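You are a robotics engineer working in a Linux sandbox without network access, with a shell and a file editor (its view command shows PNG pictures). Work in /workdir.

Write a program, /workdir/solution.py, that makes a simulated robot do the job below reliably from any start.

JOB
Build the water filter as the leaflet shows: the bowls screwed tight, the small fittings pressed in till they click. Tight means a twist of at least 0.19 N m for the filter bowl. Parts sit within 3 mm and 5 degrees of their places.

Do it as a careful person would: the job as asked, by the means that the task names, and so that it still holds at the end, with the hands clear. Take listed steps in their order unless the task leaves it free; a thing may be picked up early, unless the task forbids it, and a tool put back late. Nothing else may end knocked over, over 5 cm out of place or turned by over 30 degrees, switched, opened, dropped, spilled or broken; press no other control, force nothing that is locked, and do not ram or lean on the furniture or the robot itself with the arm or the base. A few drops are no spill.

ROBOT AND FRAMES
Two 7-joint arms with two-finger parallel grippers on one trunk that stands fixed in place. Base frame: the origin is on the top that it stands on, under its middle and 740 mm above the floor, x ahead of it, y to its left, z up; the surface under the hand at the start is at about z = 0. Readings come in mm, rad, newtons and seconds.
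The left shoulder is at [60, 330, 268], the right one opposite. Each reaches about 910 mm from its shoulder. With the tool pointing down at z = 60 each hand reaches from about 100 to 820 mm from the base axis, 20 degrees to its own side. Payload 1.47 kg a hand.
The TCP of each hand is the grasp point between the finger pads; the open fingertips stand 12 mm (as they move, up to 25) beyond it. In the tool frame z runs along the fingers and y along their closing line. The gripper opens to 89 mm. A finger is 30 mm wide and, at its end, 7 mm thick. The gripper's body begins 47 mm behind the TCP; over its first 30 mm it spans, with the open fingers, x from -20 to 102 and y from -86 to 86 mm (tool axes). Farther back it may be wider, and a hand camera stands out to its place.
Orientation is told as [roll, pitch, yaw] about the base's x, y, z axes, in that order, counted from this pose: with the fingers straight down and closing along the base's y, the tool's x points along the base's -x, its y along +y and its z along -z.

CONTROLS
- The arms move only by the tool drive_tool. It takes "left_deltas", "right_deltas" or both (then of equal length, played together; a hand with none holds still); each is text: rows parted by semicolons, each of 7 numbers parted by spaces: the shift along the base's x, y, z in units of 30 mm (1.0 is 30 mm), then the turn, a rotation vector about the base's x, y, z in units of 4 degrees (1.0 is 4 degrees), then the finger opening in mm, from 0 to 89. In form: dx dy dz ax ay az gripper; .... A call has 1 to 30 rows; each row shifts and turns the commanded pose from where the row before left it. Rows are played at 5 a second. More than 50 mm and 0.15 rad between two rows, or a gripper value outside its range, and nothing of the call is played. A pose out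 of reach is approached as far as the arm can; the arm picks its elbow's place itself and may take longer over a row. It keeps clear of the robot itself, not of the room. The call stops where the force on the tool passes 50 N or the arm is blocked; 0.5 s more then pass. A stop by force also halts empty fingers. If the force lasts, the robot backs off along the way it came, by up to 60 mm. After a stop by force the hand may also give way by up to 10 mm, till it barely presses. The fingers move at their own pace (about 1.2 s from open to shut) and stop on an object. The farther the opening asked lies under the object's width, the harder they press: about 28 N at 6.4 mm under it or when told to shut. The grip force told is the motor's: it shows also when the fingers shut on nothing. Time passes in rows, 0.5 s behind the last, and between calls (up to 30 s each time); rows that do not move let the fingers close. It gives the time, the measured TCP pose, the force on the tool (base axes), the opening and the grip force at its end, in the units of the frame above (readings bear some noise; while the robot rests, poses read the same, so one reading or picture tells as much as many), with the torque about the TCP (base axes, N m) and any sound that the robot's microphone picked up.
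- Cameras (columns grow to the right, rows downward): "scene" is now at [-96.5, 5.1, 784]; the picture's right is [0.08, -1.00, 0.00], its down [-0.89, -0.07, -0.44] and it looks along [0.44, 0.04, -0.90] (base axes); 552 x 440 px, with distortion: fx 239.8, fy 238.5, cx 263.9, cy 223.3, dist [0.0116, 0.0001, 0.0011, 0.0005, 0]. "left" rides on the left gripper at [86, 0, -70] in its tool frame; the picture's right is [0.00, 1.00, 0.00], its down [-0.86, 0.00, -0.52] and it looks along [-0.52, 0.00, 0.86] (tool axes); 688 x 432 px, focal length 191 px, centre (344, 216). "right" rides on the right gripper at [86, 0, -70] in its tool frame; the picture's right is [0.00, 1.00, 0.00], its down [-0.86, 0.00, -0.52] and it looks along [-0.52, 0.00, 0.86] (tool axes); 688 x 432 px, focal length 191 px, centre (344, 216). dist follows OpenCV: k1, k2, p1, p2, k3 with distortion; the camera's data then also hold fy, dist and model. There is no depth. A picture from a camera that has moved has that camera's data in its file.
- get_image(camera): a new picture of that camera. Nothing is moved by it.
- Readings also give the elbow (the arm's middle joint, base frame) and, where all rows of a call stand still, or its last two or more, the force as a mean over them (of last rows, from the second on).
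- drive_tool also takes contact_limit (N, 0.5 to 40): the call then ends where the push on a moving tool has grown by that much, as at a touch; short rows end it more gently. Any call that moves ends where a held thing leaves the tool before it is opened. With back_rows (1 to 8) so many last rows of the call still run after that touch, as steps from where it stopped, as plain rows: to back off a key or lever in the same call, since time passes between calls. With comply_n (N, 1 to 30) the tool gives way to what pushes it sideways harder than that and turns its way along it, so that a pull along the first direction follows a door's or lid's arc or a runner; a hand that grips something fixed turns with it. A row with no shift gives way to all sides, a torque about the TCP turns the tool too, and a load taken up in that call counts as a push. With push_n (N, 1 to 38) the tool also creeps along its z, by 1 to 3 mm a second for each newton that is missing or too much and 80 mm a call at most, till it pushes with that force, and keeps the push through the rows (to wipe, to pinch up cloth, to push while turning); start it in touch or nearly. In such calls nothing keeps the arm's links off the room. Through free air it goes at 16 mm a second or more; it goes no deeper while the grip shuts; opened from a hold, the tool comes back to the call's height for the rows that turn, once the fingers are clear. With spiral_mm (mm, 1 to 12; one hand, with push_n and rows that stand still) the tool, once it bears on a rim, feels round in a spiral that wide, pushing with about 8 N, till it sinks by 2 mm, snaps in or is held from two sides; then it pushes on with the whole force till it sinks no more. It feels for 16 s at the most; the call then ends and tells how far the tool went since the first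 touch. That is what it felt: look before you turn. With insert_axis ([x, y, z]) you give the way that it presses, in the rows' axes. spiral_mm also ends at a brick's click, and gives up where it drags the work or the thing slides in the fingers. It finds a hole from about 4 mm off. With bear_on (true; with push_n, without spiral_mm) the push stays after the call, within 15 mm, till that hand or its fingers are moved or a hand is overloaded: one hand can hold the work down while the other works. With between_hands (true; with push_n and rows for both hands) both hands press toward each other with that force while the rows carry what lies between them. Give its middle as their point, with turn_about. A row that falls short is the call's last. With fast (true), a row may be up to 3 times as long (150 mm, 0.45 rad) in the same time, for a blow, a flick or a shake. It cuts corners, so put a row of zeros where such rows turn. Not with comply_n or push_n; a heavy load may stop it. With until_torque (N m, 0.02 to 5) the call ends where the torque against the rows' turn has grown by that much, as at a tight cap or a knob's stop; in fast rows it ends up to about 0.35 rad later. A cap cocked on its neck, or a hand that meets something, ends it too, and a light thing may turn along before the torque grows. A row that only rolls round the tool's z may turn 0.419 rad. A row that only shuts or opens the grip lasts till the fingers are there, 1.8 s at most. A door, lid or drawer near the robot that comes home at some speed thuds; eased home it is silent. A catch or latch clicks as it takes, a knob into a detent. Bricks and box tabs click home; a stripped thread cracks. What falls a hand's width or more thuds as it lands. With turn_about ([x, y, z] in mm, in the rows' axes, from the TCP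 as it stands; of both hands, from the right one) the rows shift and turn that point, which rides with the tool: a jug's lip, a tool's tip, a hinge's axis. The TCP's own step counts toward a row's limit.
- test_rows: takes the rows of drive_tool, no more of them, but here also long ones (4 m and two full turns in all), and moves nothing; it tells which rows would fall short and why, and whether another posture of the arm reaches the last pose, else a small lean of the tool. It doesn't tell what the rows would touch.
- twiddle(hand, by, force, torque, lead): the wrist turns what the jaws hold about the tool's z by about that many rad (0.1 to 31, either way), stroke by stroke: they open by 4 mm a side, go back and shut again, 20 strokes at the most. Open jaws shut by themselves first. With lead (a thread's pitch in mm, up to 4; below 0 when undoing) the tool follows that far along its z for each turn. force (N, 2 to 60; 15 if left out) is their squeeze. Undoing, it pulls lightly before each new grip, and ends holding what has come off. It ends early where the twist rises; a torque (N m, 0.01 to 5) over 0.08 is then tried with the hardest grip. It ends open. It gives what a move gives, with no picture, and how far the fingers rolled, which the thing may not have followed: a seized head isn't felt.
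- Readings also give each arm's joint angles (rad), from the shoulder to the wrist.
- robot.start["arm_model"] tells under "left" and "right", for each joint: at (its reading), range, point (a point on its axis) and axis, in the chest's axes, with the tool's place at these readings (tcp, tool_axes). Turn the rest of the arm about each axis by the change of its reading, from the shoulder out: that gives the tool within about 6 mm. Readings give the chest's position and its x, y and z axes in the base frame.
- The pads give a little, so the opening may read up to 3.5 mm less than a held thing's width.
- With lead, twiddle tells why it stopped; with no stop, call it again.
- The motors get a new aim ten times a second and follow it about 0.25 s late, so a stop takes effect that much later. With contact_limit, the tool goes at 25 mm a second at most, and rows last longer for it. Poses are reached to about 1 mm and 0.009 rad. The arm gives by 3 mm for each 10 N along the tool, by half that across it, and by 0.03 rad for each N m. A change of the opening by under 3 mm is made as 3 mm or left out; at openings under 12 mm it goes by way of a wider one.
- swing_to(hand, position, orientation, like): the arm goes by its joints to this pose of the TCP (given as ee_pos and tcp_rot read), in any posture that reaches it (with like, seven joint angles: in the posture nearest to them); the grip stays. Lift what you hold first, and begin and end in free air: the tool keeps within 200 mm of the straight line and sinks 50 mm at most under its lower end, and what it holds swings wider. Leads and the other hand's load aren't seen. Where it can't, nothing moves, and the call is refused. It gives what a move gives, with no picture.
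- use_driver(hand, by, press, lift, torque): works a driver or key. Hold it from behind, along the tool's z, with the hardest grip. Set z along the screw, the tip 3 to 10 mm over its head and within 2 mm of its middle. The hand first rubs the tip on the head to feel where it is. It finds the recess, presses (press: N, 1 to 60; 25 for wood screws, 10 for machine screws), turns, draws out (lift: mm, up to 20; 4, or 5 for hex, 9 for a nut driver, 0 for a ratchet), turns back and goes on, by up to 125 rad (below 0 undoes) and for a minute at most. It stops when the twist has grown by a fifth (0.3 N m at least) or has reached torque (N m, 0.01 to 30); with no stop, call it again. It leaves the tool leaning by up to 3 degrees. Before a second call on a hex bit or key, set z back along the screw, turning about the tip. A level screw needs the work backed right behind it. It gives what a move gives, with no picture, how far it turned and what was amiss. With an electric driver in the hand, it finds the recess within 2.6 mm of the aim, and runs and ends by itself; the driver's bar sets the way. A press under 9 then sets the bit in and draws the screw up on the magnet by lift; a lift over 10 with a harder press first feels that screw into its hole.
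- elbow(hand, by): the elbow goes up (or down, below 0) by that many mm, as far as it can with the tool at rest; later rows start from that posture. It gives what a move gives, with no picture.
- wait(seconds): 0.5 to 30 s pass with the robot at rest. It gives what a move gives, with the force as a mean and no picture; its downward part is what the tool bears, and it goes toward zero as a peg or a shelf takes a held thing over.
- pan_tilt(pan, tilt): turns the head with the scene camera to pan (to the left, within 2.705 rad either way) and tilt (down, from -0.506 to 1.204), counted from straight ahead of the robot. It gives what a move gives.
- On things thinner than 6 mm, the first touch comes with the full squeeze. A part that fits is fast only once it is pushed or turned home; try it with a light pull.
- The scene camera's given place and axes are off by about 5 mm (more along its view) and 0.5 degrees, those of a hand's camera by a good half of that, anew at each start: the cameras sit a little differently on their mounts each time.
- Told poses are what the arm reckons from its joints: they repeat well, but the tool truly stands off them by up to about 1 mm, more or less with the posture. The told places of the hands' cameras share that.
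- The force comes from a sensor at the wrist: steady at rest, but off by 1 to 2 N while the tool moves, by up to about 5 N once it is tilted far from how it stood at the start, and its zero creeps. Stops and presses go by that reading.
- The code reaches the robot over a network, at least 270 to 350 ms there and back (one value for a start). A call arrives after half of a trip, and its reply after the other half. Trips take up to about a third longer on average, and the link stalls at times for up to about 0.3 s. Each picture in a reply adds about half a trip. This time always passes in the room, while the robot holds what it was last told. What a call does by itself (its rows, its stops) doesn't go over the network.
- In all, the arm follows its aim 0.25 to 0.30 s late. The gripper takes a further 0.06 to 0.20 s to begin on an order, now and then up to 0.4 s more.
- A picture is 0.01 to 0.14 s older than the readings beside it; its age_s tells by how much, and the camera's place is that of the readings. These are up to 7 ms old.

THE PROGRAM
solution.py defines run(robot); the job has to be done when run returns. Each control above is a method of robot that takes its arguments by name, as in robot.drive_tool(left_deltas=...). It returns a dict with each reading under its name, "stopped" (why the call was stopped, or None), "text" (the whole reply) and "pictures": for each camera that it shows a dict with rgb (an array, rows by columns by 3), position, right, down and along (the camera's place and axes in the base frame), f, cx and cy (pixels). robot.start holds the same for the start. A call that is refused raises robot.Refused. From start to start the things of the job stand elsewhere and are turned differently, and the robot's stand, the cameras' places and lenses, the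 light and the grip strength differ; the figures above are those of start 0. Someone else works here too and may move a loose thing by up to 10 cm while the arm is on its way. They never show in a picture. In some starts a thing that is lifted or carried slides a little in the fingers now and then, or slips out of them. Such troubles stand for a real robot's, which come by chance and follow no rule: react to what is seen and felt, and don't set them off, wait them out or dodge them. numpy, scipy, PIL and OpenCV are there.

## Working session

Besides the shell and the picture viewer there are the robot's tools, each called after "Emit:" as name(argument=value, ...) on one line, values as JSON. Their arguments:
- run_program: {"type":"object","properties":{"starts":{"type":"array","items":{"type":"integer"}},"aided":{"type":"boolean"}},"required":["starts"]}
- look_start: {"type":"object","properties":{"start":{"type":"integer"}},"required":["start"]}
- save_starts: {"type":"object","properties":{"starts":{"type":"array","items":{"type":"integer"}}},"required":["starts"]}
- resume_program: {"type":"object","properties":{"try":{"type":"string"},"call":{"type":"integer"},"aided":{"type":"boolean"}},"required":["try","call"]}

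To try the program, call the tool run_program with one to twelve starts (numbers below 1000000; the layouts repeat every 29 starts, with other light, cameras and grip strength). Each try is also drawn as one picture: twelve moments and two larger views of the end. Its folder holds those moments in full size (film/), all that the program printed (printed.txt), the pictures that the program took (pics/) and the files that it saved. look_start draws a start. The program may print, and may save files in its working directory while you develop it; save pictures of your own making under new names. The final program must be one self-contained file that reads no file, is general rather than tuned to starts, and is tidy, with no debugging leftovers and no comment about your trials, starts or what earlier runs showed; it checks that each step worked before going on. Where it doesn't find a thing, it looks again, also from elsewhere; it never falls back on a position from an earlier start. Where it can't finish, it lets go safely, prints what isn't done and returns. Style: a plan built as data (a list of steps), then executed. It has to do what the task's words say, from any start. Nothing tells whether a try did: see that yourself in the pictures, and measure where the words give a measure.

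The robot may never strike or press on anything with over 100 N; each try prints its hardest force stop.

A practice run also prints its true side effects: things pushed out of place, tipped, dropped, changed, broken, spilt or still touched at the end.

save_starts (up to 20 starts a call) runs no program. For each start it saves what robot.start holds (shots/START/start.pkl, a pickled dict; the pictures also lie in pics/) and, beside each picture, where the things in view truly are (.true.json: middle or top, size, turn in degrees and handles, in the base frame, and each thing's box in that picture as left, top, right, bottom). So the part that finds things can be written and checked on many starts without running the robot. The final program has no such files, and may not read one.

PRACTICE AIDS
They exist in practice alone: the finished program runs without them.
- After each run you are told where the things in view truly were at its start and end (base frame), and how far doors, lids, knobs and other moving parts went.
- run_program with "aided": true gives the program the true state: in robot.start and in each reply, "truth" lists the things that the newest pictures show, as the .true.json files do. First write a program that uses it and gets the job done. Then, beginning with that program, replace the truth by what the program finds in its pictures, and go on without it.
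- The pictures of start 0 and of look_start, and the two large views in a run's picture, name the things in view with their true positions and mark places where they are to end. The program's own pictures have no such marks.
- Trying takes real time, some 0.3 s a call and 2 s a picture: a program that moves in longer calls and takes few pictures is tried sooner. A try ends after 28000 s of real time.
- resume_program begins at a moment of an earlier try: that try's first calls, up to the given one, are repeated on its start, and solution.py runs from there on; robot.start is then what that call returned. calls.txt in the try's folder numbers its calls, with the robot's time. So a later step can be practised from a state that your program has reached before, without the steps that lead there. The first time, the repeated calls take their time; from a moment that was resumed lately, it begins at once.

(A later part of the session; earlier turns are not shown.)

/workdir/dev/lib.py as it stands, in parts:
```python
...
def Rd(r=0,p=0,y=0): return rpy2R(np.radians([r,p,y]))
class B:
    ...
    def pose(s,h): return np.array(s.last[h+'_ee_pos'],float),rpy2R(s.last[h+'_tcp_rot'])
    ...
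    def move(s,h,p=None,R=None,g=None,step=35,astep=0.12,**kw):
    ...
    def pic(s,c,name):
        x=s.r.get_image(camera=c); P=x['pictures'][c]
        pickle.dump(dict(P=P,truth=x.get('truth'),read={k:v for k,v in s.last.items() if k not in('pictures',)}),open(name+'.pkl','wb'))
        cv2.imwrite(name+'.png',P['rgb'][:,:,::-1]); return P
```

Emit:
run_program(starts=[0], aided=true)

```text
start 0: the program ran to its end; ended at 20 s after 18 calls; force stops 0; side effects: none; picture: runs/003_start0/film.png
truly, at the start (base frame, mm): white cartridge middle [126.0, -136.0, 17.0], turned -93.0 degrees; black cartridge middle [423.0, 385.0, 44.0], turned -19.0 degrees; orange cartridge middle [97.0, -211.0, 18.0], turned 145.0 degrees; filter bowl middle [339.0, 279.0, 36.0], turned 94.0 degrees; filter bowl middle [358.0, -55.0, 57.0], turned -90.0 degrees; filter bowl middle [497.0, -126.0, 29.0], turned 26.0 degrees; filter spout middle [403.0, 23.0, 76.0], turned 0.0 degrees; inlet elbow middle [269.0, 379.0, 16.0], turned 19.0 degrees; flush stopper middle [458.0, 449.0, 9.0], turned 102.0 degrees; flow knob middle [359.0, 95.0, 19.0], turned 31.0 degrees; water filter leaflet middle [592.0, 144.0, 133.0], turned -92.0 degrees; beige work board middle [308.0, 135.0, 12.0], turned -90.0 degrees; filter base middle [246.0, 135.0, 39.0], turned -90.0 degrees
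truly, at the end (base frame, mm): white cartridge middle [126.0, -136.0, 17.0], turned -93.0 degrees; black cartridge middle [423.0, 385.0, 44.0], turned -19.0 degrees; orange cartridge middle [97.0, -211.0, 18.0], turned 145.0 degrees; filter bowl middle [339.0, 279.0, 36.0], turned 94.0 degrees; filter bowl middle [358.0, -55.0, 57.0], turned -90.0 degrees; filter bowl middle [497.0, -126.0, 29.0], turned 26.0 degrees; filter spout middle [403.0, 23.0, 76.0], turned 0.0 degrees; inlet elbow middle [269.0, 379.0, 16.0], turned 19.0 degrees; flush stopper middle [458.0, 449.0, 9.0], turned 102.0 degrees; flow knob middle [359.0, 95.0, 19.0], turned 31.0 degrees; water filter leaflet middle [613.0, 138.0, 133.0], turned -93.0 degrees; beige work board middle [308.0, 135.0, 12.0], turned -90.0 degrees; filter base middle [246.0, 135.0, 39.0], turned -90.0 degrees
/workdir/runs/003_start0 ['.link', 'solution.py', 'printed.txt', 'pics'] True
[{'name': 'white cartridge', 'centre': [126.0, -136.0, 17.0], 'size': [35.0, 35.0, 72.0], 'yaw': -93.0, 'tilt': 90, 'foot_top_z': [-6.0, 41.0]}, {'name': 'black cartridge', 'centre': [423.0, 385.0, 44.0], 'size': [35.0, 35.0, 72.0], 'yaw': -19.0, 'tilt': 0, 'foot_top_z': [8.0, 80.0]}]
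time: 2.0
left_ee_pos: [413.4, 209.6, 271.3]
left_tcp_rot: [0.002, -0.002, -0.003]
left_ft_force: [-0.2, 0.2, 0.1]
left_moment: [-0.03, -0.02, 0.0]
left_finger_gap: 88.9
left_gripper_force: 0.1
left_joint angles: [1.67, -0.826, -0.993, 2.218, -0.668, 1.482, -2.211]
left_elbow: [123.0, 520.9, 488.0]
right_ee_pos: [379.4, -250.6, 299.4]
right_tcp_rot: [0.002, 0.0, 0.002]
right_ft_force: [0.1, -0.2, 0.0]
right_moment: [0.03, 0.01, 0.0]
right_finger_gap: 88.9
right_gripper_force: 0.1
right_joint angles: [0.567, -0.532, -0.257, 2.313, -0.129, 1.349, -2.768]
right_elbow: [-22.0, -397.9, 546.0]
right joints allow a turn about the tool's z of: [6.283, -1.571]
chest position: [0.1, -0.0, 268.1]
chest axes: [[1.0, 0.0, 0.0], [0.0, 1.0, 0.0], [0.0, 0.0, 1.0]]
head pan, tilt: [0.08, 1.114]
dict_keys(['stopped', 'text', 'time', 'left_ee_pos', 'left_tcp_rot', 'left_ft_force', 'left_moment', 'left_finger_gap', 'left_gripper_force', 'left_joint angles', 'left_elbow', 'right_ee_pos', 'right_tcp_rot', 'right_ft_force', 'right_moment', 'right_finger_gap', 'right_gripper_force', 'right_joint angles', 'right_elbow', "right joints allow a turn about the tool's z of", 'chest position', 'chest axes', 'head pan, tilt', 'truth', 'pictures']) dict_keys([])
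taken dict_keys(['stopped', 'text', 'taken', 'truth', 'pictures'])
[628.52059364 290.         253.23561045] [628.1, 290.2, 252.9] 4.8
[628.52059364 195.         253.23561045] [628.4, 195.0, 253.4] 6.8
[628.52059364 100.         253.23561045] [628.3, 100.0, 252.9] 8.9
[628.52059364   5.         253.23561045] [629.2, 4.8, 253.8] 10.9
[567.13400044   5.         168.06572982] [567.2, 5.3, 167.4] 13.1
[567.13400044 100.         168.06572982] [566.5, 100.1, 168.6] 15.1
[567.13400044 195.         168.06572982] [566.7, 193.5, 168.1] 17.1
[567.13400044 290.         168.06572982] [567.6, 291.4, 167.6] 19.2
```

```bash
cd /workdir/runs/003_start0; ls . pics; python3 -c "
from PIL import Image
W=Image.new('RGB',(688*2,330*4))
for i in range(8):
    im=Image.open(f'leaf{i}.png').crop((0,0,688,330)).rotate(180)
    W.paste(im,((i%2)*688,(i//2)*330))
W.save('/tmp/m.png')
"
```

```text
.:
calls.txt
film
film.png
leaf0.pkl
leaf0.png
leaf1.pkl
leaf1.png
leaf2.pkl
leaf2.png
leaf3.pkl
leaf3.png
leaf4.pkl
leaf4.png
leaf5.pkl
leaf5.png
leaf6.pkl
leaf6.png
leaf7.pkl
leaf7.png
pics
printed.txt
solution.py

pics:
000_left.json
000_left.png
000_right.json
000_right.png
000_scene.json
000_scene.png
002_scene.json
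002_scene.png
004_left.json
004_left.png
006_left.json
006_left.png
009_left.json
009_left.png
011_left.json
011_left.png
013_left.json
013_left.png
016_left.json
016_left.png
018_left.json
018_left.png
020_left.json
020_left.png
```

View /tmp/m.png

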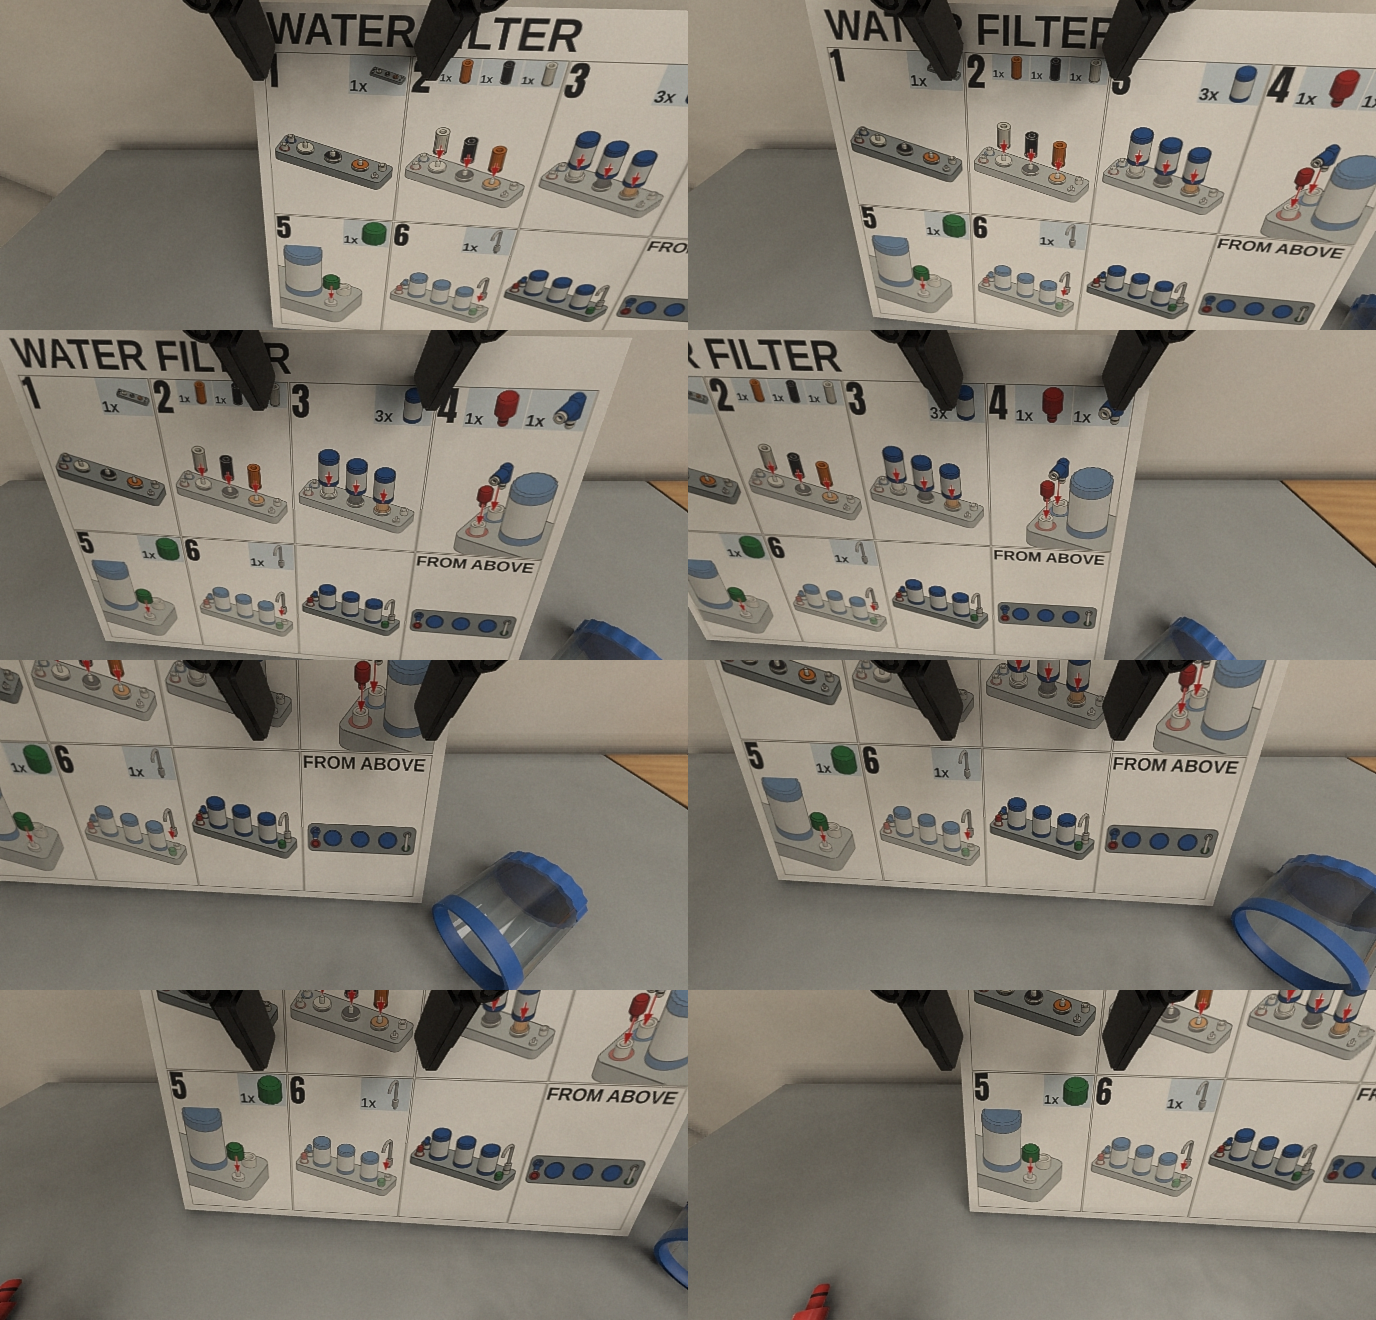

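```bash
cd /workdir/runs/003_start0; python3 -c "
from PIL import Image
W=Image.new('RGB',(1400,1000))
def g(i,box,k,at):
    im=Image.open(f'leaf{i}.png').crop((0,0,688,330)).rotate(180).crop(box)
    W.paste(im.resize((im.width*k,im.height*k),Image.LANCZOS),at)
g(4,(80,120,420,215),4,(0,0))
g(2,(440,55,610,230),3,(0,390))
g(6,(170,80,290,215),4,(520,390))
g(6,(525,150,650,200),3,(1010,390))
g(6,(405,125,525,200),3,(1010,560))
W.save('/tmp/m.png')
"
```

```text
(no output)
```

View /tmp/m.png

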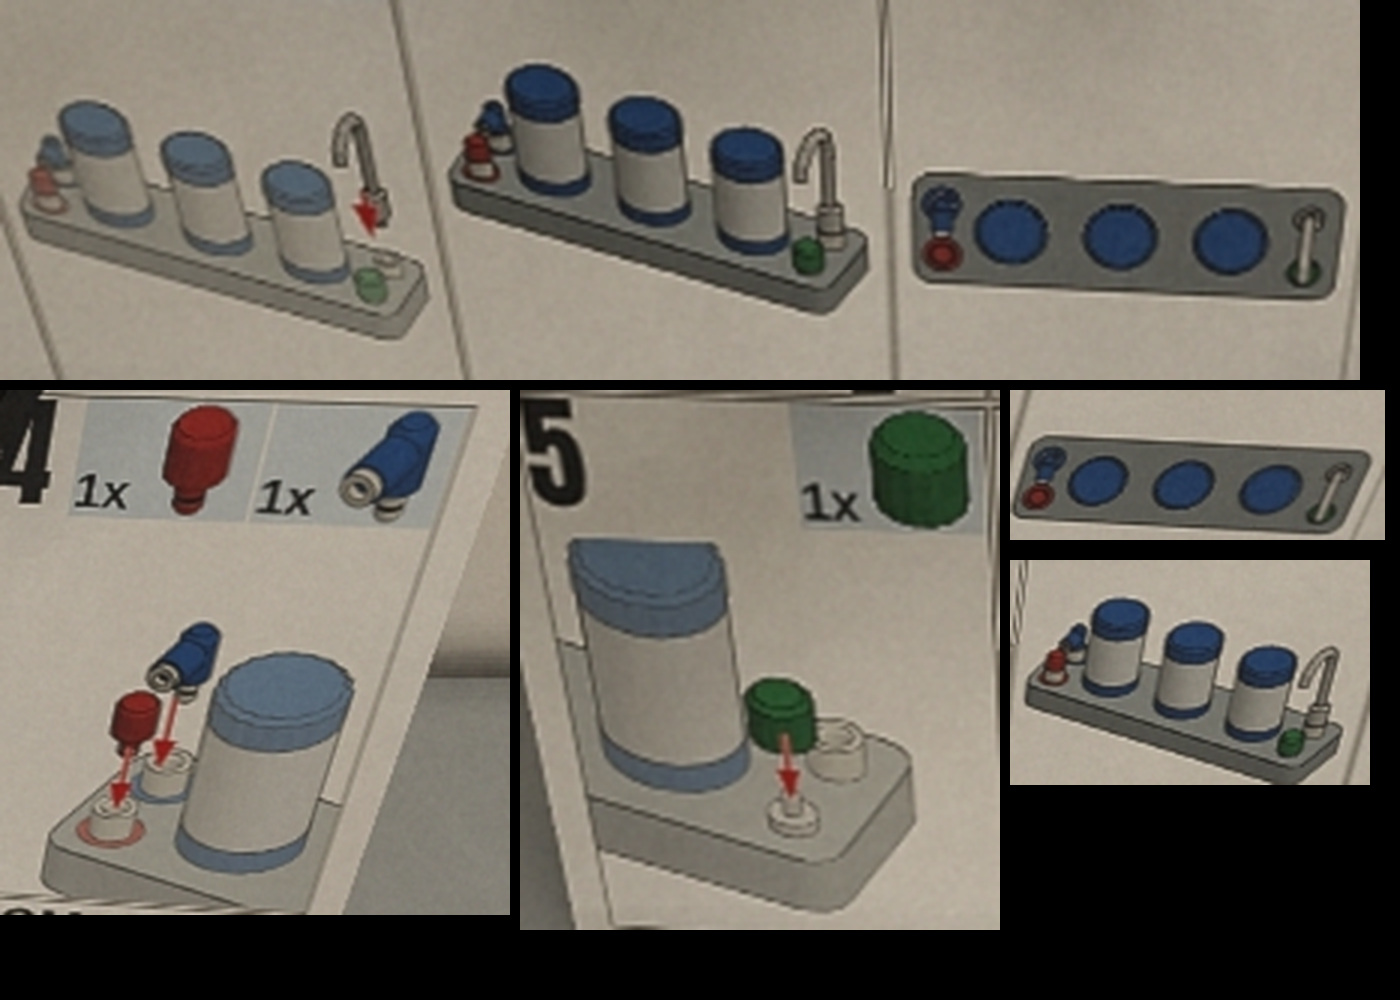

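View /workdir/runs/003_start0/film.png

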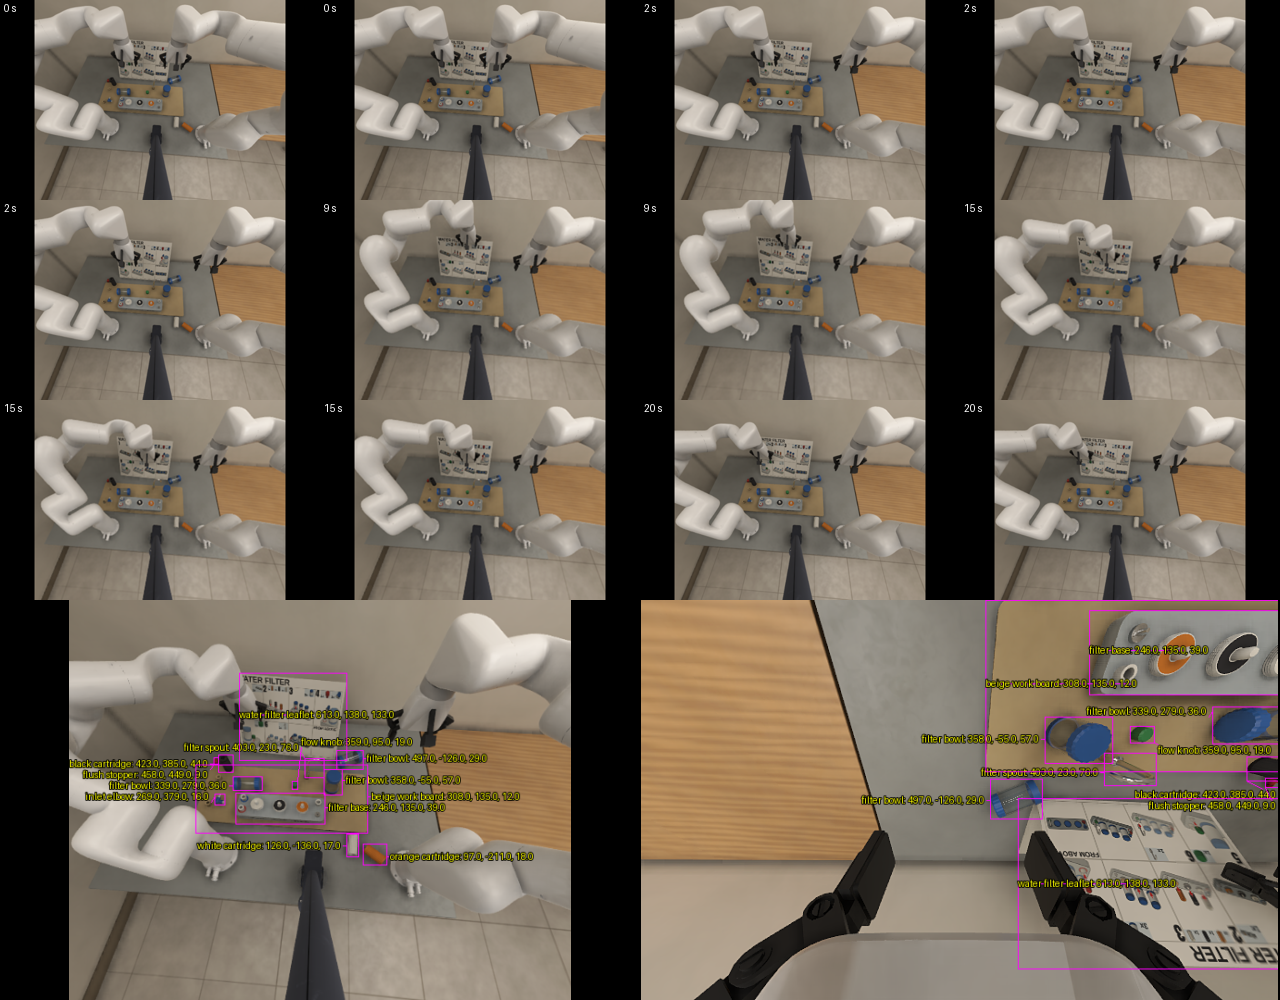

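```bash
cd /workdir; cat > dev/summ.py <<'E'
import json,glob,pickle,sys
ab={'beige work board':'brd','black cartridge':'K','white cartridge':'W','orange cartridge':'O','filter bowl':'B','filter spout':'sp','flow knob':'kn','flush stopper':'st','inlet elbow':'el','water filter leaflet':'lf','filter base':'base'}
for s in range(int(sys.argv[1]),int(sys.argv[2])):
    th={}
    for c in ['scene','left','right']:
        for t in json.load(open(f'shots/{s}/pics/000_{c}.true.json'))['things']:
            th[(t['name'],tuple(t['centre']))]=t
    print(s,'; '.join('%s %d,%d,%d y%d t%d'%(ab[k[0]],*k[1],th[k]['yaw'],th[k]['tilt']) for k in sorted(th) if ab[k[0]] not in('brd',)))
E
rm summ.py; python3 dev/summ.py 10 29
```

```text
10 K 121,124,17 y179 t90; base 246,35,39 y-90 t0; B 320,-249,36 y93 t90; B 344,54,36 y-99 t90; B 358,-155,57 y-90 t0; sp 403,-77,76 y0 t4; kn 358,255,19 y137 t0; st 238,346,18 y-144 t90; el 186,235,16 y-122 t90; O 197,-262,44 y-27 t0; lf 578,41,133 y-92 t0; W 485,-193,17 y-83 t90
11 K 265,280,44 y50 t0; base 246,35,39 y-90 t0; B 341,187,36 y93 t90; B 344,-25,36 y-87 t90; B 428,-257,36 y0 t89; sp 403,-77,76 y0 t4; kn 414,169,19 y93 t0; st 418,387,10 y116 t90; el 410,275,16 y-34 t90; O 312,-264,44 y163 t0; lf 588,111,133 y-90 t0; W 211,-179,44 y-169 t0
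12 K 290,241,44 y87 t0; base 196,-15,39 y-90 t0; B 296,-328,36 y-90 t91; B 308,-205,57 y-90 t0; B 353,132,36 y66 t90; sp 353,-127,76 y0 t4; kn 343,39,19 y-102 t0; st 287,286,18 y-24 t90; el 136,189,16 y-155 t90; O 383,-313,44 y117 t0; lf 547,-28,133 y-91 t0; W 133,-241,44 y111 t0
13 K 185,349,44 y0 t0; base 246,85,39 y-90 t0; B 362,246,36 y44 t90; B 390,103,36 y-76 t90; B 407,-220,36 y0 t89; sp 403,-27,76 y0 t4; kn 273,294,19 y166 t0; st 307,382,18 y95 t90; el 452,329,11 y0 t69; O 240,-228,44 y-146 t0; lf 556,69,133 y-91 t0; W 129,109,17 y172 t90
14 K 226,294,44 y105 t0; base 246,35,39 y-90 t0; B 291,-349,28 y-141 t90; B 358,-155,57 y-90 t0; B 396,188,36 y-125 t90; sp 403,-77,76 y0 t4; kn 406,29,19 y26 t0; st 428,385,9 y39 t90; el 415,282,16 y-19 t90; O 225,-343,17 y-165 t90; lf 588,-15,133 y-87 t0; W 210,-195,44 y-126 t0
15 K 193,283,44 y-95 t0; base 246,35,39 y-90 t0; B 358,-155,57 y-90 t0; B 371,-280,36 y-90 t89; B 391,239,36 y48 t90; sp 403,-77,76 y0 t4; kn 348,124,19 y-29 t0; st 418,314,17 y-73 t90; el 193,234,16 y25 t90; O 290,-290,44 y-101 t0; lf 580,8,133 y-96 t0; W 228,-180,44 y-90 t0
16 K 335,350,44 y-56 t0; base 246,85,39 y-90 t0; B 358,275,57 y-90 t0; B 368,-249,35 y-90 t88; B 379,78,36 y-88 t90; sp 403,-27,76 y0 t4; kn 368,192,19 y167 t0; st 331,411,18 y114 t91; el 454,326,12 y36 t90; O 270,-297,17 y96 t90; lf 561,36,133 y-93 t0; W 127,-172,17 y174 t90
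17 K 223,307,44 y-120 t0; base 196,35,39 y-90 t0; B 291,-165,36 y170 t90; B 308,-294,36 y-90 t89; B 359,216,36 y0 t89; sp 353,-77,76 y0 t4; kn 328,-1,19 y-147 t0; st 350,407,10 y-78 t90; el 338,286,16 y-18 t90; O 214,-272,44 y-177 t0; lf 526,-28,133 y-89 t0; W 185,-211,44 y-54 t0
18 K 347,266,44 y-30 t0; base 246,35,39 y-90 t0; B 348,-112,36 y-177 t90; B 381,-253,36 y-90 t90; B 403,38,36 y-1 t90; sp 403,-77,76 y0 t4; kn 326,189,19 y-117 t0; st 350,383,16 y92 t180; el 424,315,16 y-84 t90; O 212,-342,17 y-87 t90; lf 581,124,133 y-86 t0; W 290,-217,44 y168 t0
19 K 456,303,36 y-93 t0; base 246,35,39 y-90 t0; B 322,-340,31 y-146 t94; B 344,182,36 y-104 t90; B 398,-165,36 y-19 t90; sp 403,-77,76 y0 t4; kn 333,22,19 y28 t0; st 368,345,17 y-120 t90; el 383,269,16 y-166 t90; O 264,-351,17 y-164 t90; lf 566,42,133 y-87 t0; W 130,-218,17 y81 t90
20 K 185,243,44 y19 t0; base 246,35,39 y-90 t0; B 212,-256,36 y176 t90; B 365,42,36 y-54 t90; B 367,135,36 y3 t90; sp 403,-77,76 y0 t4; kn 342,-20,19 y-7 t0; st 291,355,18 y148 t90; el 434,280,16 y-20 t90; O 292,-251,44 y-96 t0; lf 601,7,133 y-91 t0; W 228,-180,44 y-90 t0
21 K 129,187,44 y47 t0; base 196,-15,39 y-90 t0; B 283,-361,34 y-31 t97; B 295,-62,36 y-108 t90; B 308,-205,57 y-90 t0; sp 353,-127,76 y0 t4; kn 373,71,19 y83 t0; st 306,336,16 y123 t180; el 153,262,16 y94 t90; O 347,-325,44 y89 t0; lf 544,51,133 y-82 t0; W 446,-276,17 y90 t90
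22 K 274,214,44 y-5 t0; base 196,-15,39 y-90 t0; B 176,-301,36 y-90 t90; B 307,55,36 y-94 t90; B 346,138,36 y145 t90; sp 353,-127,76 y0 t4; kn 291,-134,19 y-118 t0; st 322,376,10 y91 t90; el 308,260,30 y-90 t0; O 240,-337,44 y173 t0; lf 532,35,133 y-83 t0; W 75,-98,17 y0 t90
23 K 301,307,44 y-50 t0; base 246,35,39 y-90 t0; B 358,-155,57 y-90 t0; B 360,205,36 y145 t90; B 413,-271,36 y45 t90; sp 403,-77,76 y0 t4; kn 386,-8,19 y-28 t0; st 474,334,10 y-34 t90; el 163,268,12 y-167 t90; O 192,-274,44 y-131 t0; lf 574,73,133 y-94 t0; W 186,-180,44 y-13 t0
24 K 221,262,44 y160 t0; base 246,35,39 y-90 t0; B 298,-278,36 y-59 t91; B 372,18,36 y-56 t90; B 395,174,36 y-1 t90; sp 403,-77,76 y0 t4; kn 361,-77,19 y10 t0; st 331,337,18 y-57 t90; el 421,303,16 y-109 t90; O 207,-343,17 y92 t90; lf 592,12,133 y-92 t0; W 217,-199,44 y174 t0
25 K 225,323,44 y98 t0; base 246,85,39 y-90 t0; B 291,291,36 y150 t90; B 358,-105,57 y-90 t0; B 394,-212,36 y-163 t90; sp 403,-27,76 y0 t4; kn 373,279,19 y-2 t0; el 372,339,16 y-159 t90; O 282,-298,17 y-4 t90; lf 581,183,133 y-88 t0; W 282,-192,44 y-10 t0
26 K 127,256,18 y89 t90; base 246,35,39 y-90 t0; B 269,255,36 y35 t90; B 299,-173,36 y167 t90; B 304,-264,36 y-159 t90; sp 403,-77,76 y0 t4; kn 336,138,19 y94 t0; st 387,380,10 y164 t90; el 187,290,16 y-167 t90; O 486,-253,17 y-94 t90; lf 587,34,133 y-91 t0; W 216,-237,44 y-24 t0
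27 K 203,359,44 y-180 t0; base 246,135,39 y-90 t0; B 358,-55,57 y-90 t0; B 358,156,36 y10 t90; B 419,-156,36 y-1 t91; sp 403,23,76 y0 t4; kn 423,208,19 y164 t0; st 292,415,18 y-2 t90; el 440,402,12 y33 t90; O 130,-231,17 y41 t90; lf 553,116,133 y-90 t0; W 281,-130,44 y138 t0
28 K 376,269,44 y80 t0; base 246,35,39 y-90 t0; B 358,-245,57 y-90 t0; B 358,-155,57 y-90 t0; B 384,40,36 y169 t90; sp 403,-77,76 y0 t4; kn 401,162,19 y-169 t0; st 462,370,16 y17 t180; el 173,262,14 y178 t90; O 199,-254,44 y-99 t0; lf 571,82,133 y-89 t0; W 228,-180,44 y-90 t0
```

```bash
cd /workdir; cat > dev/e2.py <<'E'
def run(robot):
    b=B(robot)
    b.move('right',[380,-250,300])
    def look(h,name,tgt,dist,R):
        al=R@np.array([-0.5186,0,0.855])
        al=R@np.array([-0.25,0,0.968])
        cam=np.array(tgt)-al*dist
        p=cam-R@np.array([86,0,-70])
        q=b.pose(h)[0]
        b.move(h,[q[0],q[1],max(q[2],170)]); b.move(h,[p[0],p[1],max(p[2],170)],R)
        x=b.move(h,p,R); print(name,p.round(),x[h+'_ee_pos'],x['time'])
        b.pic(h,name)
    look('left','baseL',[246,250,50],130,Rd(0,0,0))
    look('left','baseL2',[246,250,50],130,Rd(0,-25,0))
    look('left','baseM',[246,135,50],140,Rd(0,0,0))
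    look('left','baseM2',[246,135,50],150,Rd(0,-25,0))
    look('left','el',[269,379,16],110,Rd(0,0,0))
    look('left','el2',[269,379,16],110,Rd(0,0,90))
    look('left','st',[458,449,9],105,Rd(0,0,-60))
    look('left','K',[423,385,60],140,Rd(0,0,0))
    look('left','bowl',[339,279,36],150,Rd(0,0,0))
    look('left','kn',[359,95,19],120,Rd(0,0,0))
    b.move('left',[320,95,250]);b.move('left',[320,330,250])
    b.move('right',[250,-150,250])
    look('right','baseR',[246,0,50],130,Rd(0,0,0))
    look('right','baseR2',[246,0,50],130,Rd(0,-25,0))
    look('right','sp',[403,23,76],150,Rd(0,-45,0))
    look('right','W',[126,-136,17],130,Rd(0,0,0))
E
cat dev/lib.py dev/e2.py > solution.py
```

```text
(no output)
```

Emit:
run_program(starts=[0], aided=true)

```text
start 0: the program ran to its end; ended at 85 s after 60 calls; force stops 0; side effects: none; picture: runs/004_start0/film.png
truly, at the start (base frame, mm): white cartridge middle [126.0, -136.0, 17.0], turned -93.0 degrees; black cartridge middle [423.0, 385.0, 44.0], turned -19.0 degrees; orange cartridge middle [97.0, -211.0, 18.0], turned 145.0 degrees; filter bowl middle [339.0, 279.0, 36.0], turned 94.0 degrees; filter bowl middle [358.0, -55.0, 57.0], turned -90.0 degrees; filter bowl middle [497.0, -126.0, 29.0], turned 26.0 degrees; filter spout middle [403.0, 23.0, 76.0], turned 0.0 degrees; inlet elbow middle [269.0, 379.0, 16.0], turned 19.0 degrees; flush stopper middle [458.0, 449.0, 9.0], turned 102.0 degrees; flow knob middle [359.0, 95.0, 19.0], turned 31.0 degrees; water filter leaflet middle [592.0, 144.0, 133.0], turned -92.0 degrees; beige work board middle [308.0, 135.0, 12.0], turned -90.0 degrees; filter base middle [246.0, 135.0, 39.0], turned -90.0 degrees
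truly, at the end (base frame, mm): white cartridge middle [126.0, -136.0, 17.0], turned -93.0 degrees; black cartridge middle [423.0, 385.0, 44.0], turned -19.0 degrees; orange cartridge middle [97.0, -211.0, 18.0], turned 145.0 degrees; filter bowl middle [342.0, 280.0, 36.0], turned 97.0 degrees; filter bowl middle [358.0, -55.0, 57.0], turned -90.0 degrees; filter bowl middle [497.0, -126.0, 29.0], turned 26.0 degrees; filter spout middle [395.0, 21.0, 78.0], turned 6.0 degrees; inlet elbow middle [269.0, 379.0, 16.0], turned 19.0 degrees; flush stopper middle [458.0, 449.0, 9.0], turned 102.0 degrees; flow knob middle [359.0, 95.0, 19.0], turned 31.0 degrees; filter base middle [246.0, 135.0, 39.0], turned -90.0 degrees; beige work board middle [308.0, 135.0, 12.0], turned -90.0 degrees; water filter leaflet middle [592.0, 144.0, 133.0], turned -92.0 degrees
baseL [300. 250. 106.] [299.4, 251.3, 107.0] 6.2
baseL2 [271. 250. 123.] [272.0, 249.0, 144.1] 11.1
baseM [297. 135. 116.] [296.5, 135.8, 116.6] 15.6
baseM2 [258. 135. 139.] [258.1, 135.1, 138.7] 20.2
el [328. 379.  52.] [328.4, 380.1, 58.7] 26.1
el2 [269. 438.  52.] [269.4, 437.7, 52.3] 33.7
st [488. 397.  41.] [461.0, 399.1, 167.3] 42.1
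K [474. 385. 126.] [473.9, 384.9, 125.4] 47.3
bowl [388. 279. 111.] [386.9, 278.8, 111.1] 52.1
kn [415.  95.  65.] [414.4, 95.9, 65.0] 57.5
baseR [300.   0. 106.] [300.2, -1.0, 106.8] 69.0
baseR2 [271.   0. 123.] [270.2, 0.8, 123.2] 73.7
sp [384.  23. 163.] [384.0, 22.9, 162.9] 78.3
W [ 180. -136.   73.] [179.8, -136.2, 73.1] 83.9
```

```bash
cd /workdir; cat > dev/mont.py <<'E'
import sys
from PIL import Image, ImageDraw
# mont.py cols x0,y0,x1,y1 scale files...
cols=int(sys.argv[1]); box=tuple(map(int,sys.argv[2].split(','))); k=float(sys.argv[3]); fs=sys.argv[4:]
w,h=int((box[2]-box[0])*k),int((box[3]-box[1])*k)
W=Image.new('RGB',(w*cols,h*((len(fs)+cols-1)//cols)))
for i,f in enumerate(fs):
    im=Image.open(f).convert('RGB').crop(box).resize((w,h),Image.LANCZOS)
    ImageDraw.Draw(im).text((3,3),'/'.join(f.split('/')[-2:])[-34:],fill=(255,255,0))
    W.paste(im,((i%cols)*w,(i//cols)*h))
W.save('/tmp/m.png')
E
cd runs/004_start0; python3 ../../dev/mont.py 3 194,40,494,280 1.6 baseL.png baseL2.png baseM2.png baseR.png baseR2.png sp.png el.png el2.png kn.png K.png bowl.png W.png
```

```text
(no output)
```

View /tmp/m.png

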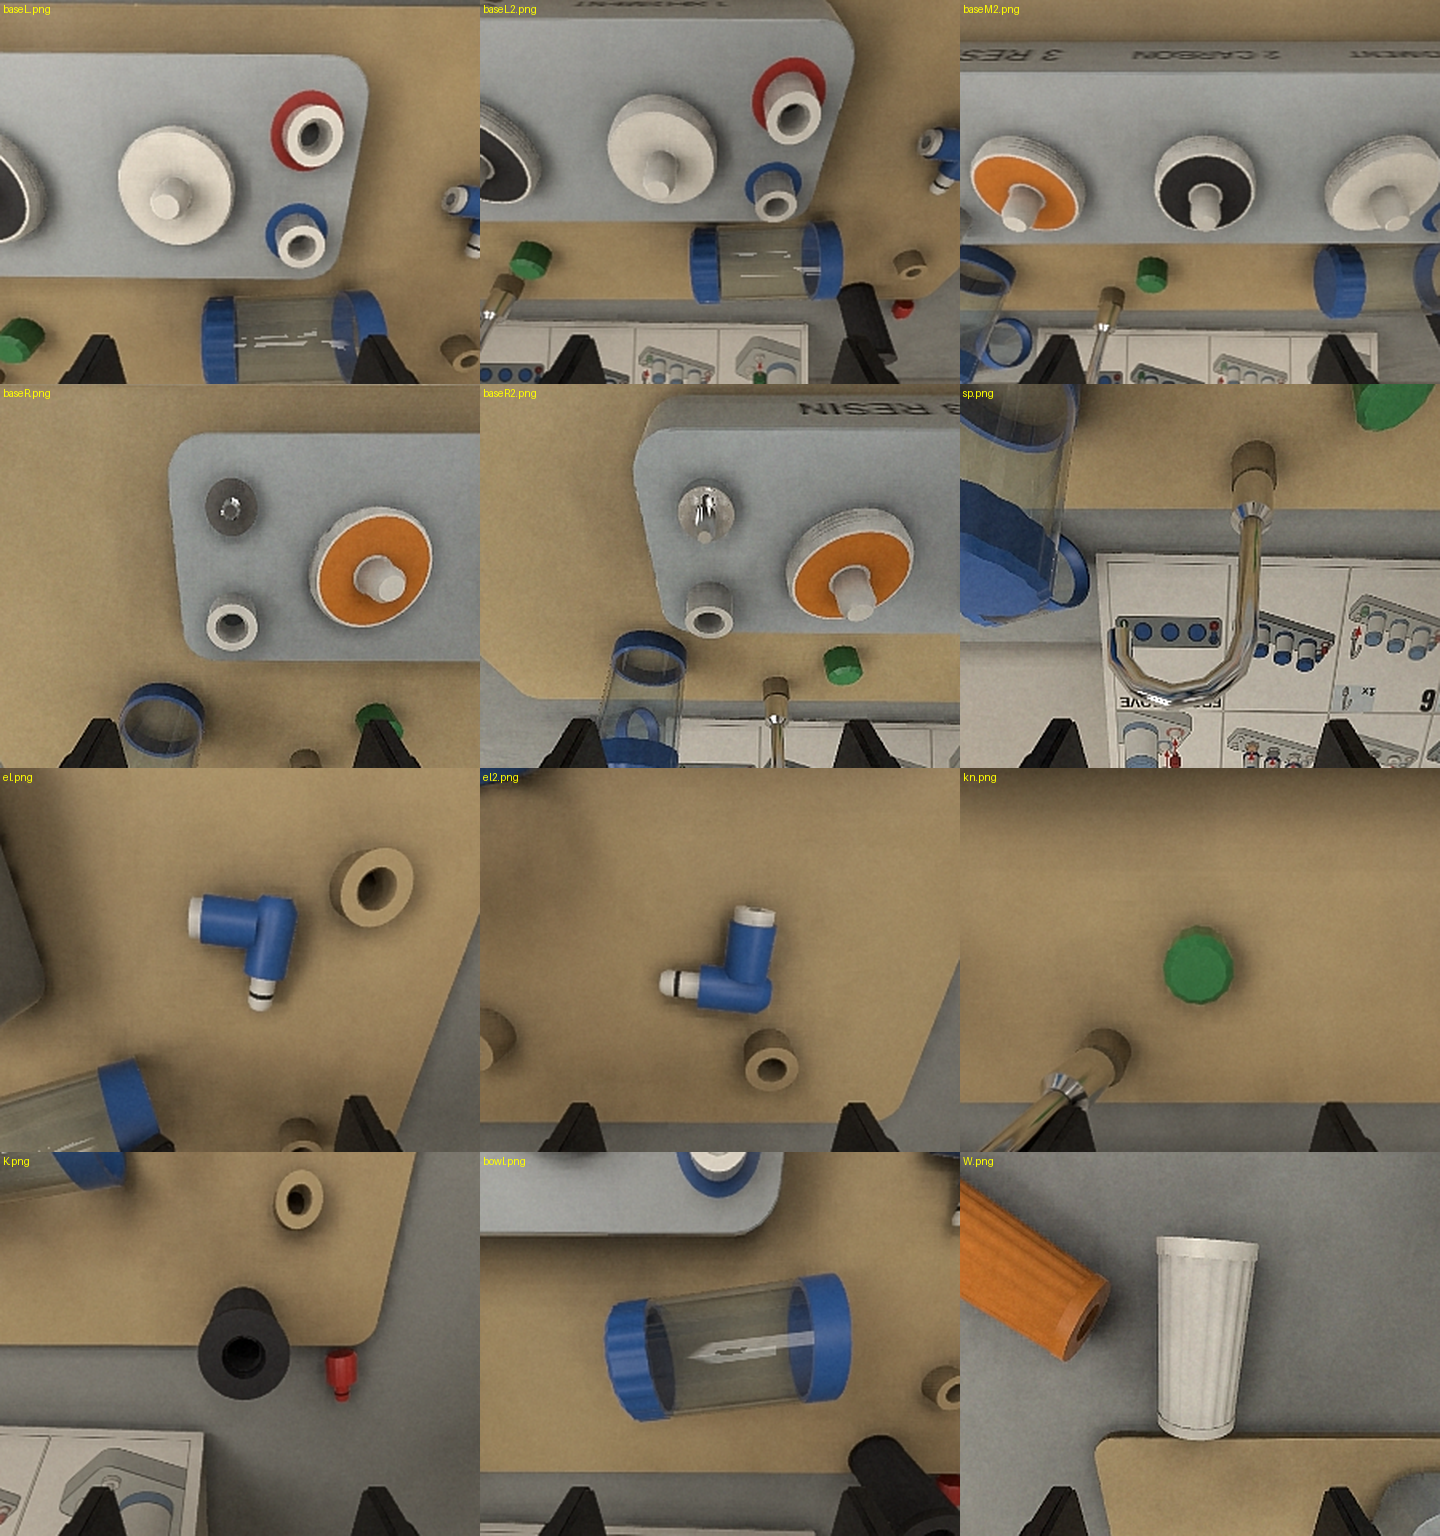

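```bash
cd /workdir; cat > dev/e3.py <<'E'
def run(robot):
    b=B(robot); t0=time.time()
    b.move('right',[380,-250,300])
    # base views by the left hand
    def look(h,name,tgt,dist,R,zs=230):
        al=R@np.array([-0.35,0,0.937])
        cam=np.array(tgt)-al*dist
        p=cam-R@np.array([86,0,-70])
        q=b.pose(h)[0]
        b.move(h,[q[0],q[1],max(q[2],zs)]); b.move(h,[p[0],p[1],max(p[2],zs)],R)
        x=b.move(h,p,R); print(name,p.round(),x[h+'_ee_pos'],np.round(np.degrees(x[h+'_tcp_rot'])),x[h+'_joint angles'])
        b.pic(h,name)
    look('left','b0',[246,135,50],220,Rd(0,0,0))
    look('left','b1',[246,250,50],140,Rd(0,0,-90))
    look('left','b2',[246,250,50],140,Rd(0,0,-170))
    look('left','b3',[246,250,50],160,Rd(-35,0,-90))
    look('left','b4',[246,135,50],190,Rd(0,0,-90))
    look('left','b5',[246,10,50],160,Rd(0,0,-30))
    look('left','b6',[246,10,50],180,Rd(0,0,40))
    look('left','b7',[246,220,50],150,Rd(0,0,45))
    look('left','b8',[246,220,50],150,Rd(0,-20,0))
    b.move('left',[300,220,280],Rd(0,0,0))
    b.move('left',[330,120,280],Rd(0,0,0))
    R=Rot.from_euler('x',60,degrees=True).as_matrix()@Rd(0,0,90)
    x=robot.test_rows(right_deltas='0 0 0 0 0 22.5 89; 0 0 0 15 0 0 89'); print(x)
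    b.move('right',[330,-200,330],Rd(0,0,90))
    x=b.move('right',[330,-50,300],R); print(x['text'])
    b.pic('right','g0')
    b.move('left',R=Rd(0,0,-90)); b.pic('right','g1')
    b.move('left',g=20); b.move('left',g=20); b.pic('right','g2')
    b.move('left',R=Rd(0,0,0)); b.pic('right','g3')
    b.pic('scene','g4')
    print(time.time()-t0)
E
cat dev/lib.py dev/e3.py > solution.py
```

```text
(no output)
```

Emit:
run_program(starts=[0])

```text
start 0: the program ran to its end; ended at 78 s after 51 calls; force stops 0; side effects: none; picture: runs/005_start0/film.png
truly, at the start (base frame, mm): white cartridge middle [126.0, -136.0, 17.0], turned -93.0 degrees; black cartridge middle [423.0, 385.0, 44.0], turned -19.0 degrees; orange cartridge middle [97.0, -211.0, 18.0], turned 145.0 degrees; filter bowl middle [339.0, 279.0, 36.0], turned 94.0 degrees; filter bowl middle [358.0, -55.0, 57.0], turned -90.0 degrees; filter bowl middle [497.0, -126.0, 29.0], turned 26.0 degrees; filter spout middle [403.0, 23.0, 76.0], turned 0.0 degrees; inlet elbow middle [269.0, 379.0, 16.0], turned 19.0 degrees; flush stopper middle [458.0, 449.0, 9.0], turned 102.0 degrees; flow knob middle [359.0, 95.0, 19.0], turned 31.0 degrees; water filter leaflet middle [592.0, 144.0, 133.0], turned -92.0 degrees; beige work board middle [308.0, 135.0, 12.0], turned -90.0 degrees; filter base middle [246.0, 135.0, 39.0], turned -90.0 degrees
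truly, at the end (base frame, mm): white cartridge middle [126.0, -136.0, 17.0], turned -93.0 degrees; black cartridge middle [423.0, 385.0, 44.0], turned -19.0 degrees; orange cartridge middle [97.0, -211.0, 18.0], turned 145.0 degrees; filter bowl middle [339.0, 279.0, 36.0], turned 94.0 degrees; filter bowl middle [358.0, -55.0, 57.0], turned -90.0 degrees; filter bowl middle [497.0, -126.0, 29.0], turned 26.0 degrees; filter spout middle [403.0, 23.0, 76.0], turned 0.0 degrees; inlet elbow middle [269.0, 379.0, 16.0], turned 19.0 degrees; flush stopper middle [458.0, 449.0, 9.0], turned 102.0 degrees; flow knob middle [359.0, 95.0, 19.0], turned 31.0 degrees; filter base middle [246.0, 135.0, 39.0], turned -90.0 degrees; beige work board middle [308.0, 135.0, 12.0], turned -90.0 degrees; water filter leaflet middle [592.0, 144.0, 133.0], turned -92.0 degrees
b0 [255. 135. 186.] [256.1, 134.9, 186.0] [0. 0. 0.] [1.639, -0.894, -0.757, 2.691, -0.593, 1.25, -1.82]
b1 [246. 213. 111.] [244.9, 211.7, 111.7] [  0.   0. -90.] [1.911, -2.021, -1.129, 2.887, -1.26, 2.119, -3.065]
b2 [210. 244. 111.] [232.9, 221.4, 231.3] [   0.    0. -116.] [2.538, -2.021, -0.546, 2.595, -0.836, 2.459, -3.065]
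b3 [292. 220. 115.] [290.8, 219.1, 145.2] [-35.   0. -90.] [2.166, -2.021, -1.155, 2.271, -0.918, 2.276, -3.065]
b4 [246. 116. 158.] [245.6, 116.0, 158.0] [ -0.   0. -90.] [2.36, -1.698, -1.052, 2.632, -1.162, 1.929, -2.815]
b5 [272.  -5. 130.] [272.0, -4.9, 129.9] [ -0.   0. -30.] [2.644, -1.285, -1.339, 2.344, -1.204, 1.529, -1.792]
b6 [264.  25. 149.] [263.4, 24.5, 147.4] [ 0. -0. 40.] [2.45, -1.037, -1.269, 2.44, -1.004, 1.351, -0.682]
b7 [270. 244. 121.] [269.9, 243.6, 121.5] [ 0.  0. 45.] [1.609, -1.677, -1.101, 2.868, -1.138, 1.799, -0.995]
b8 [253. 220. 128.] [252.7, 220.2, 128.2] [  0. -20.  -0.] [1.604, -1.77, -0.904, 3.129, -1.265, 1.777, -1.623]
{'stopped': None, 'text': 'right hand would fall short: row 2 (row 2: joint 2, 7 at its end (1 is at the shoulder); short by 1.0 mm and 0.838 rad; another posture of the arm reaches the last pose)', 'right hand would fall short': 'row 2 (row 2: joint 2, 7 at its end (1 is at the shoulder); short by 1.0 mm and 0.838 rad; another posture of the arm reaches the last pose)', 'pictures': {}}
time: 65.1
left_ee_pos: [330.8, 120.2, 278.8]
left_tcp_rot: [-0.002, -0.003, 0.002]
left_ft_force: [-0.3, 0.0, -0.2]
left_moment: [0.0, -0.04, 0.0]
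left_finger_gap: 88.9
left_gripper_force: 0.0
left_joint angles: [2.204, -1.204, -0.922, 2.248, -0.869, 1.785, -1.625]
left_elbow: [248.9, 516.1, 403.0]
right_ee_pos: [329.8, -113.0, 314.3]
right_tcp_rot: [0.002, -0.599, 1.564]
right_ft_force: [1.5, -1.0, -0.2]
right_moment: [0.15, 0.18, 0.13]
right_finger_gap: 88.9
right_gripper_force: 0.0
right_joint angles: [2.409, -2.023, -0.625, 2.429, -1.182, 1.915, -3.053]
right_elbow: [290.1, -496.1, 178.1]
right hand out of reach, approached as far as the arm can: row 6 (row 6: joint 2, 7 at its end (1 is at the shoulder); short by 13.0 mm and 0.105 rad)
right joints allow a turn about the tool's z of: [6.283, 0.0]
chest position: [0.1, -0.0, 268.1]
chest axes: [[1.0, 0.0, 0.0], [0.0, 1.0, 0.0], [0.0, 0.0, 1.0]]
head pan, tilt: [0.08, 1.114]
159.9534251689911
```

```bash
cd /workdir/runs/005_start0; python3 ../../dev/mont.py 2 0,0,688,432 1.0 g0.png g1.png g2.png g3.png g4.png b6.png; tail -5 calls.txt
```

```text
47 72.9 s drive_tool
48 73.3 s get_image
49 77.1 s drive_tool
50 77.5 s get_image
51 78.0 s get_image
```

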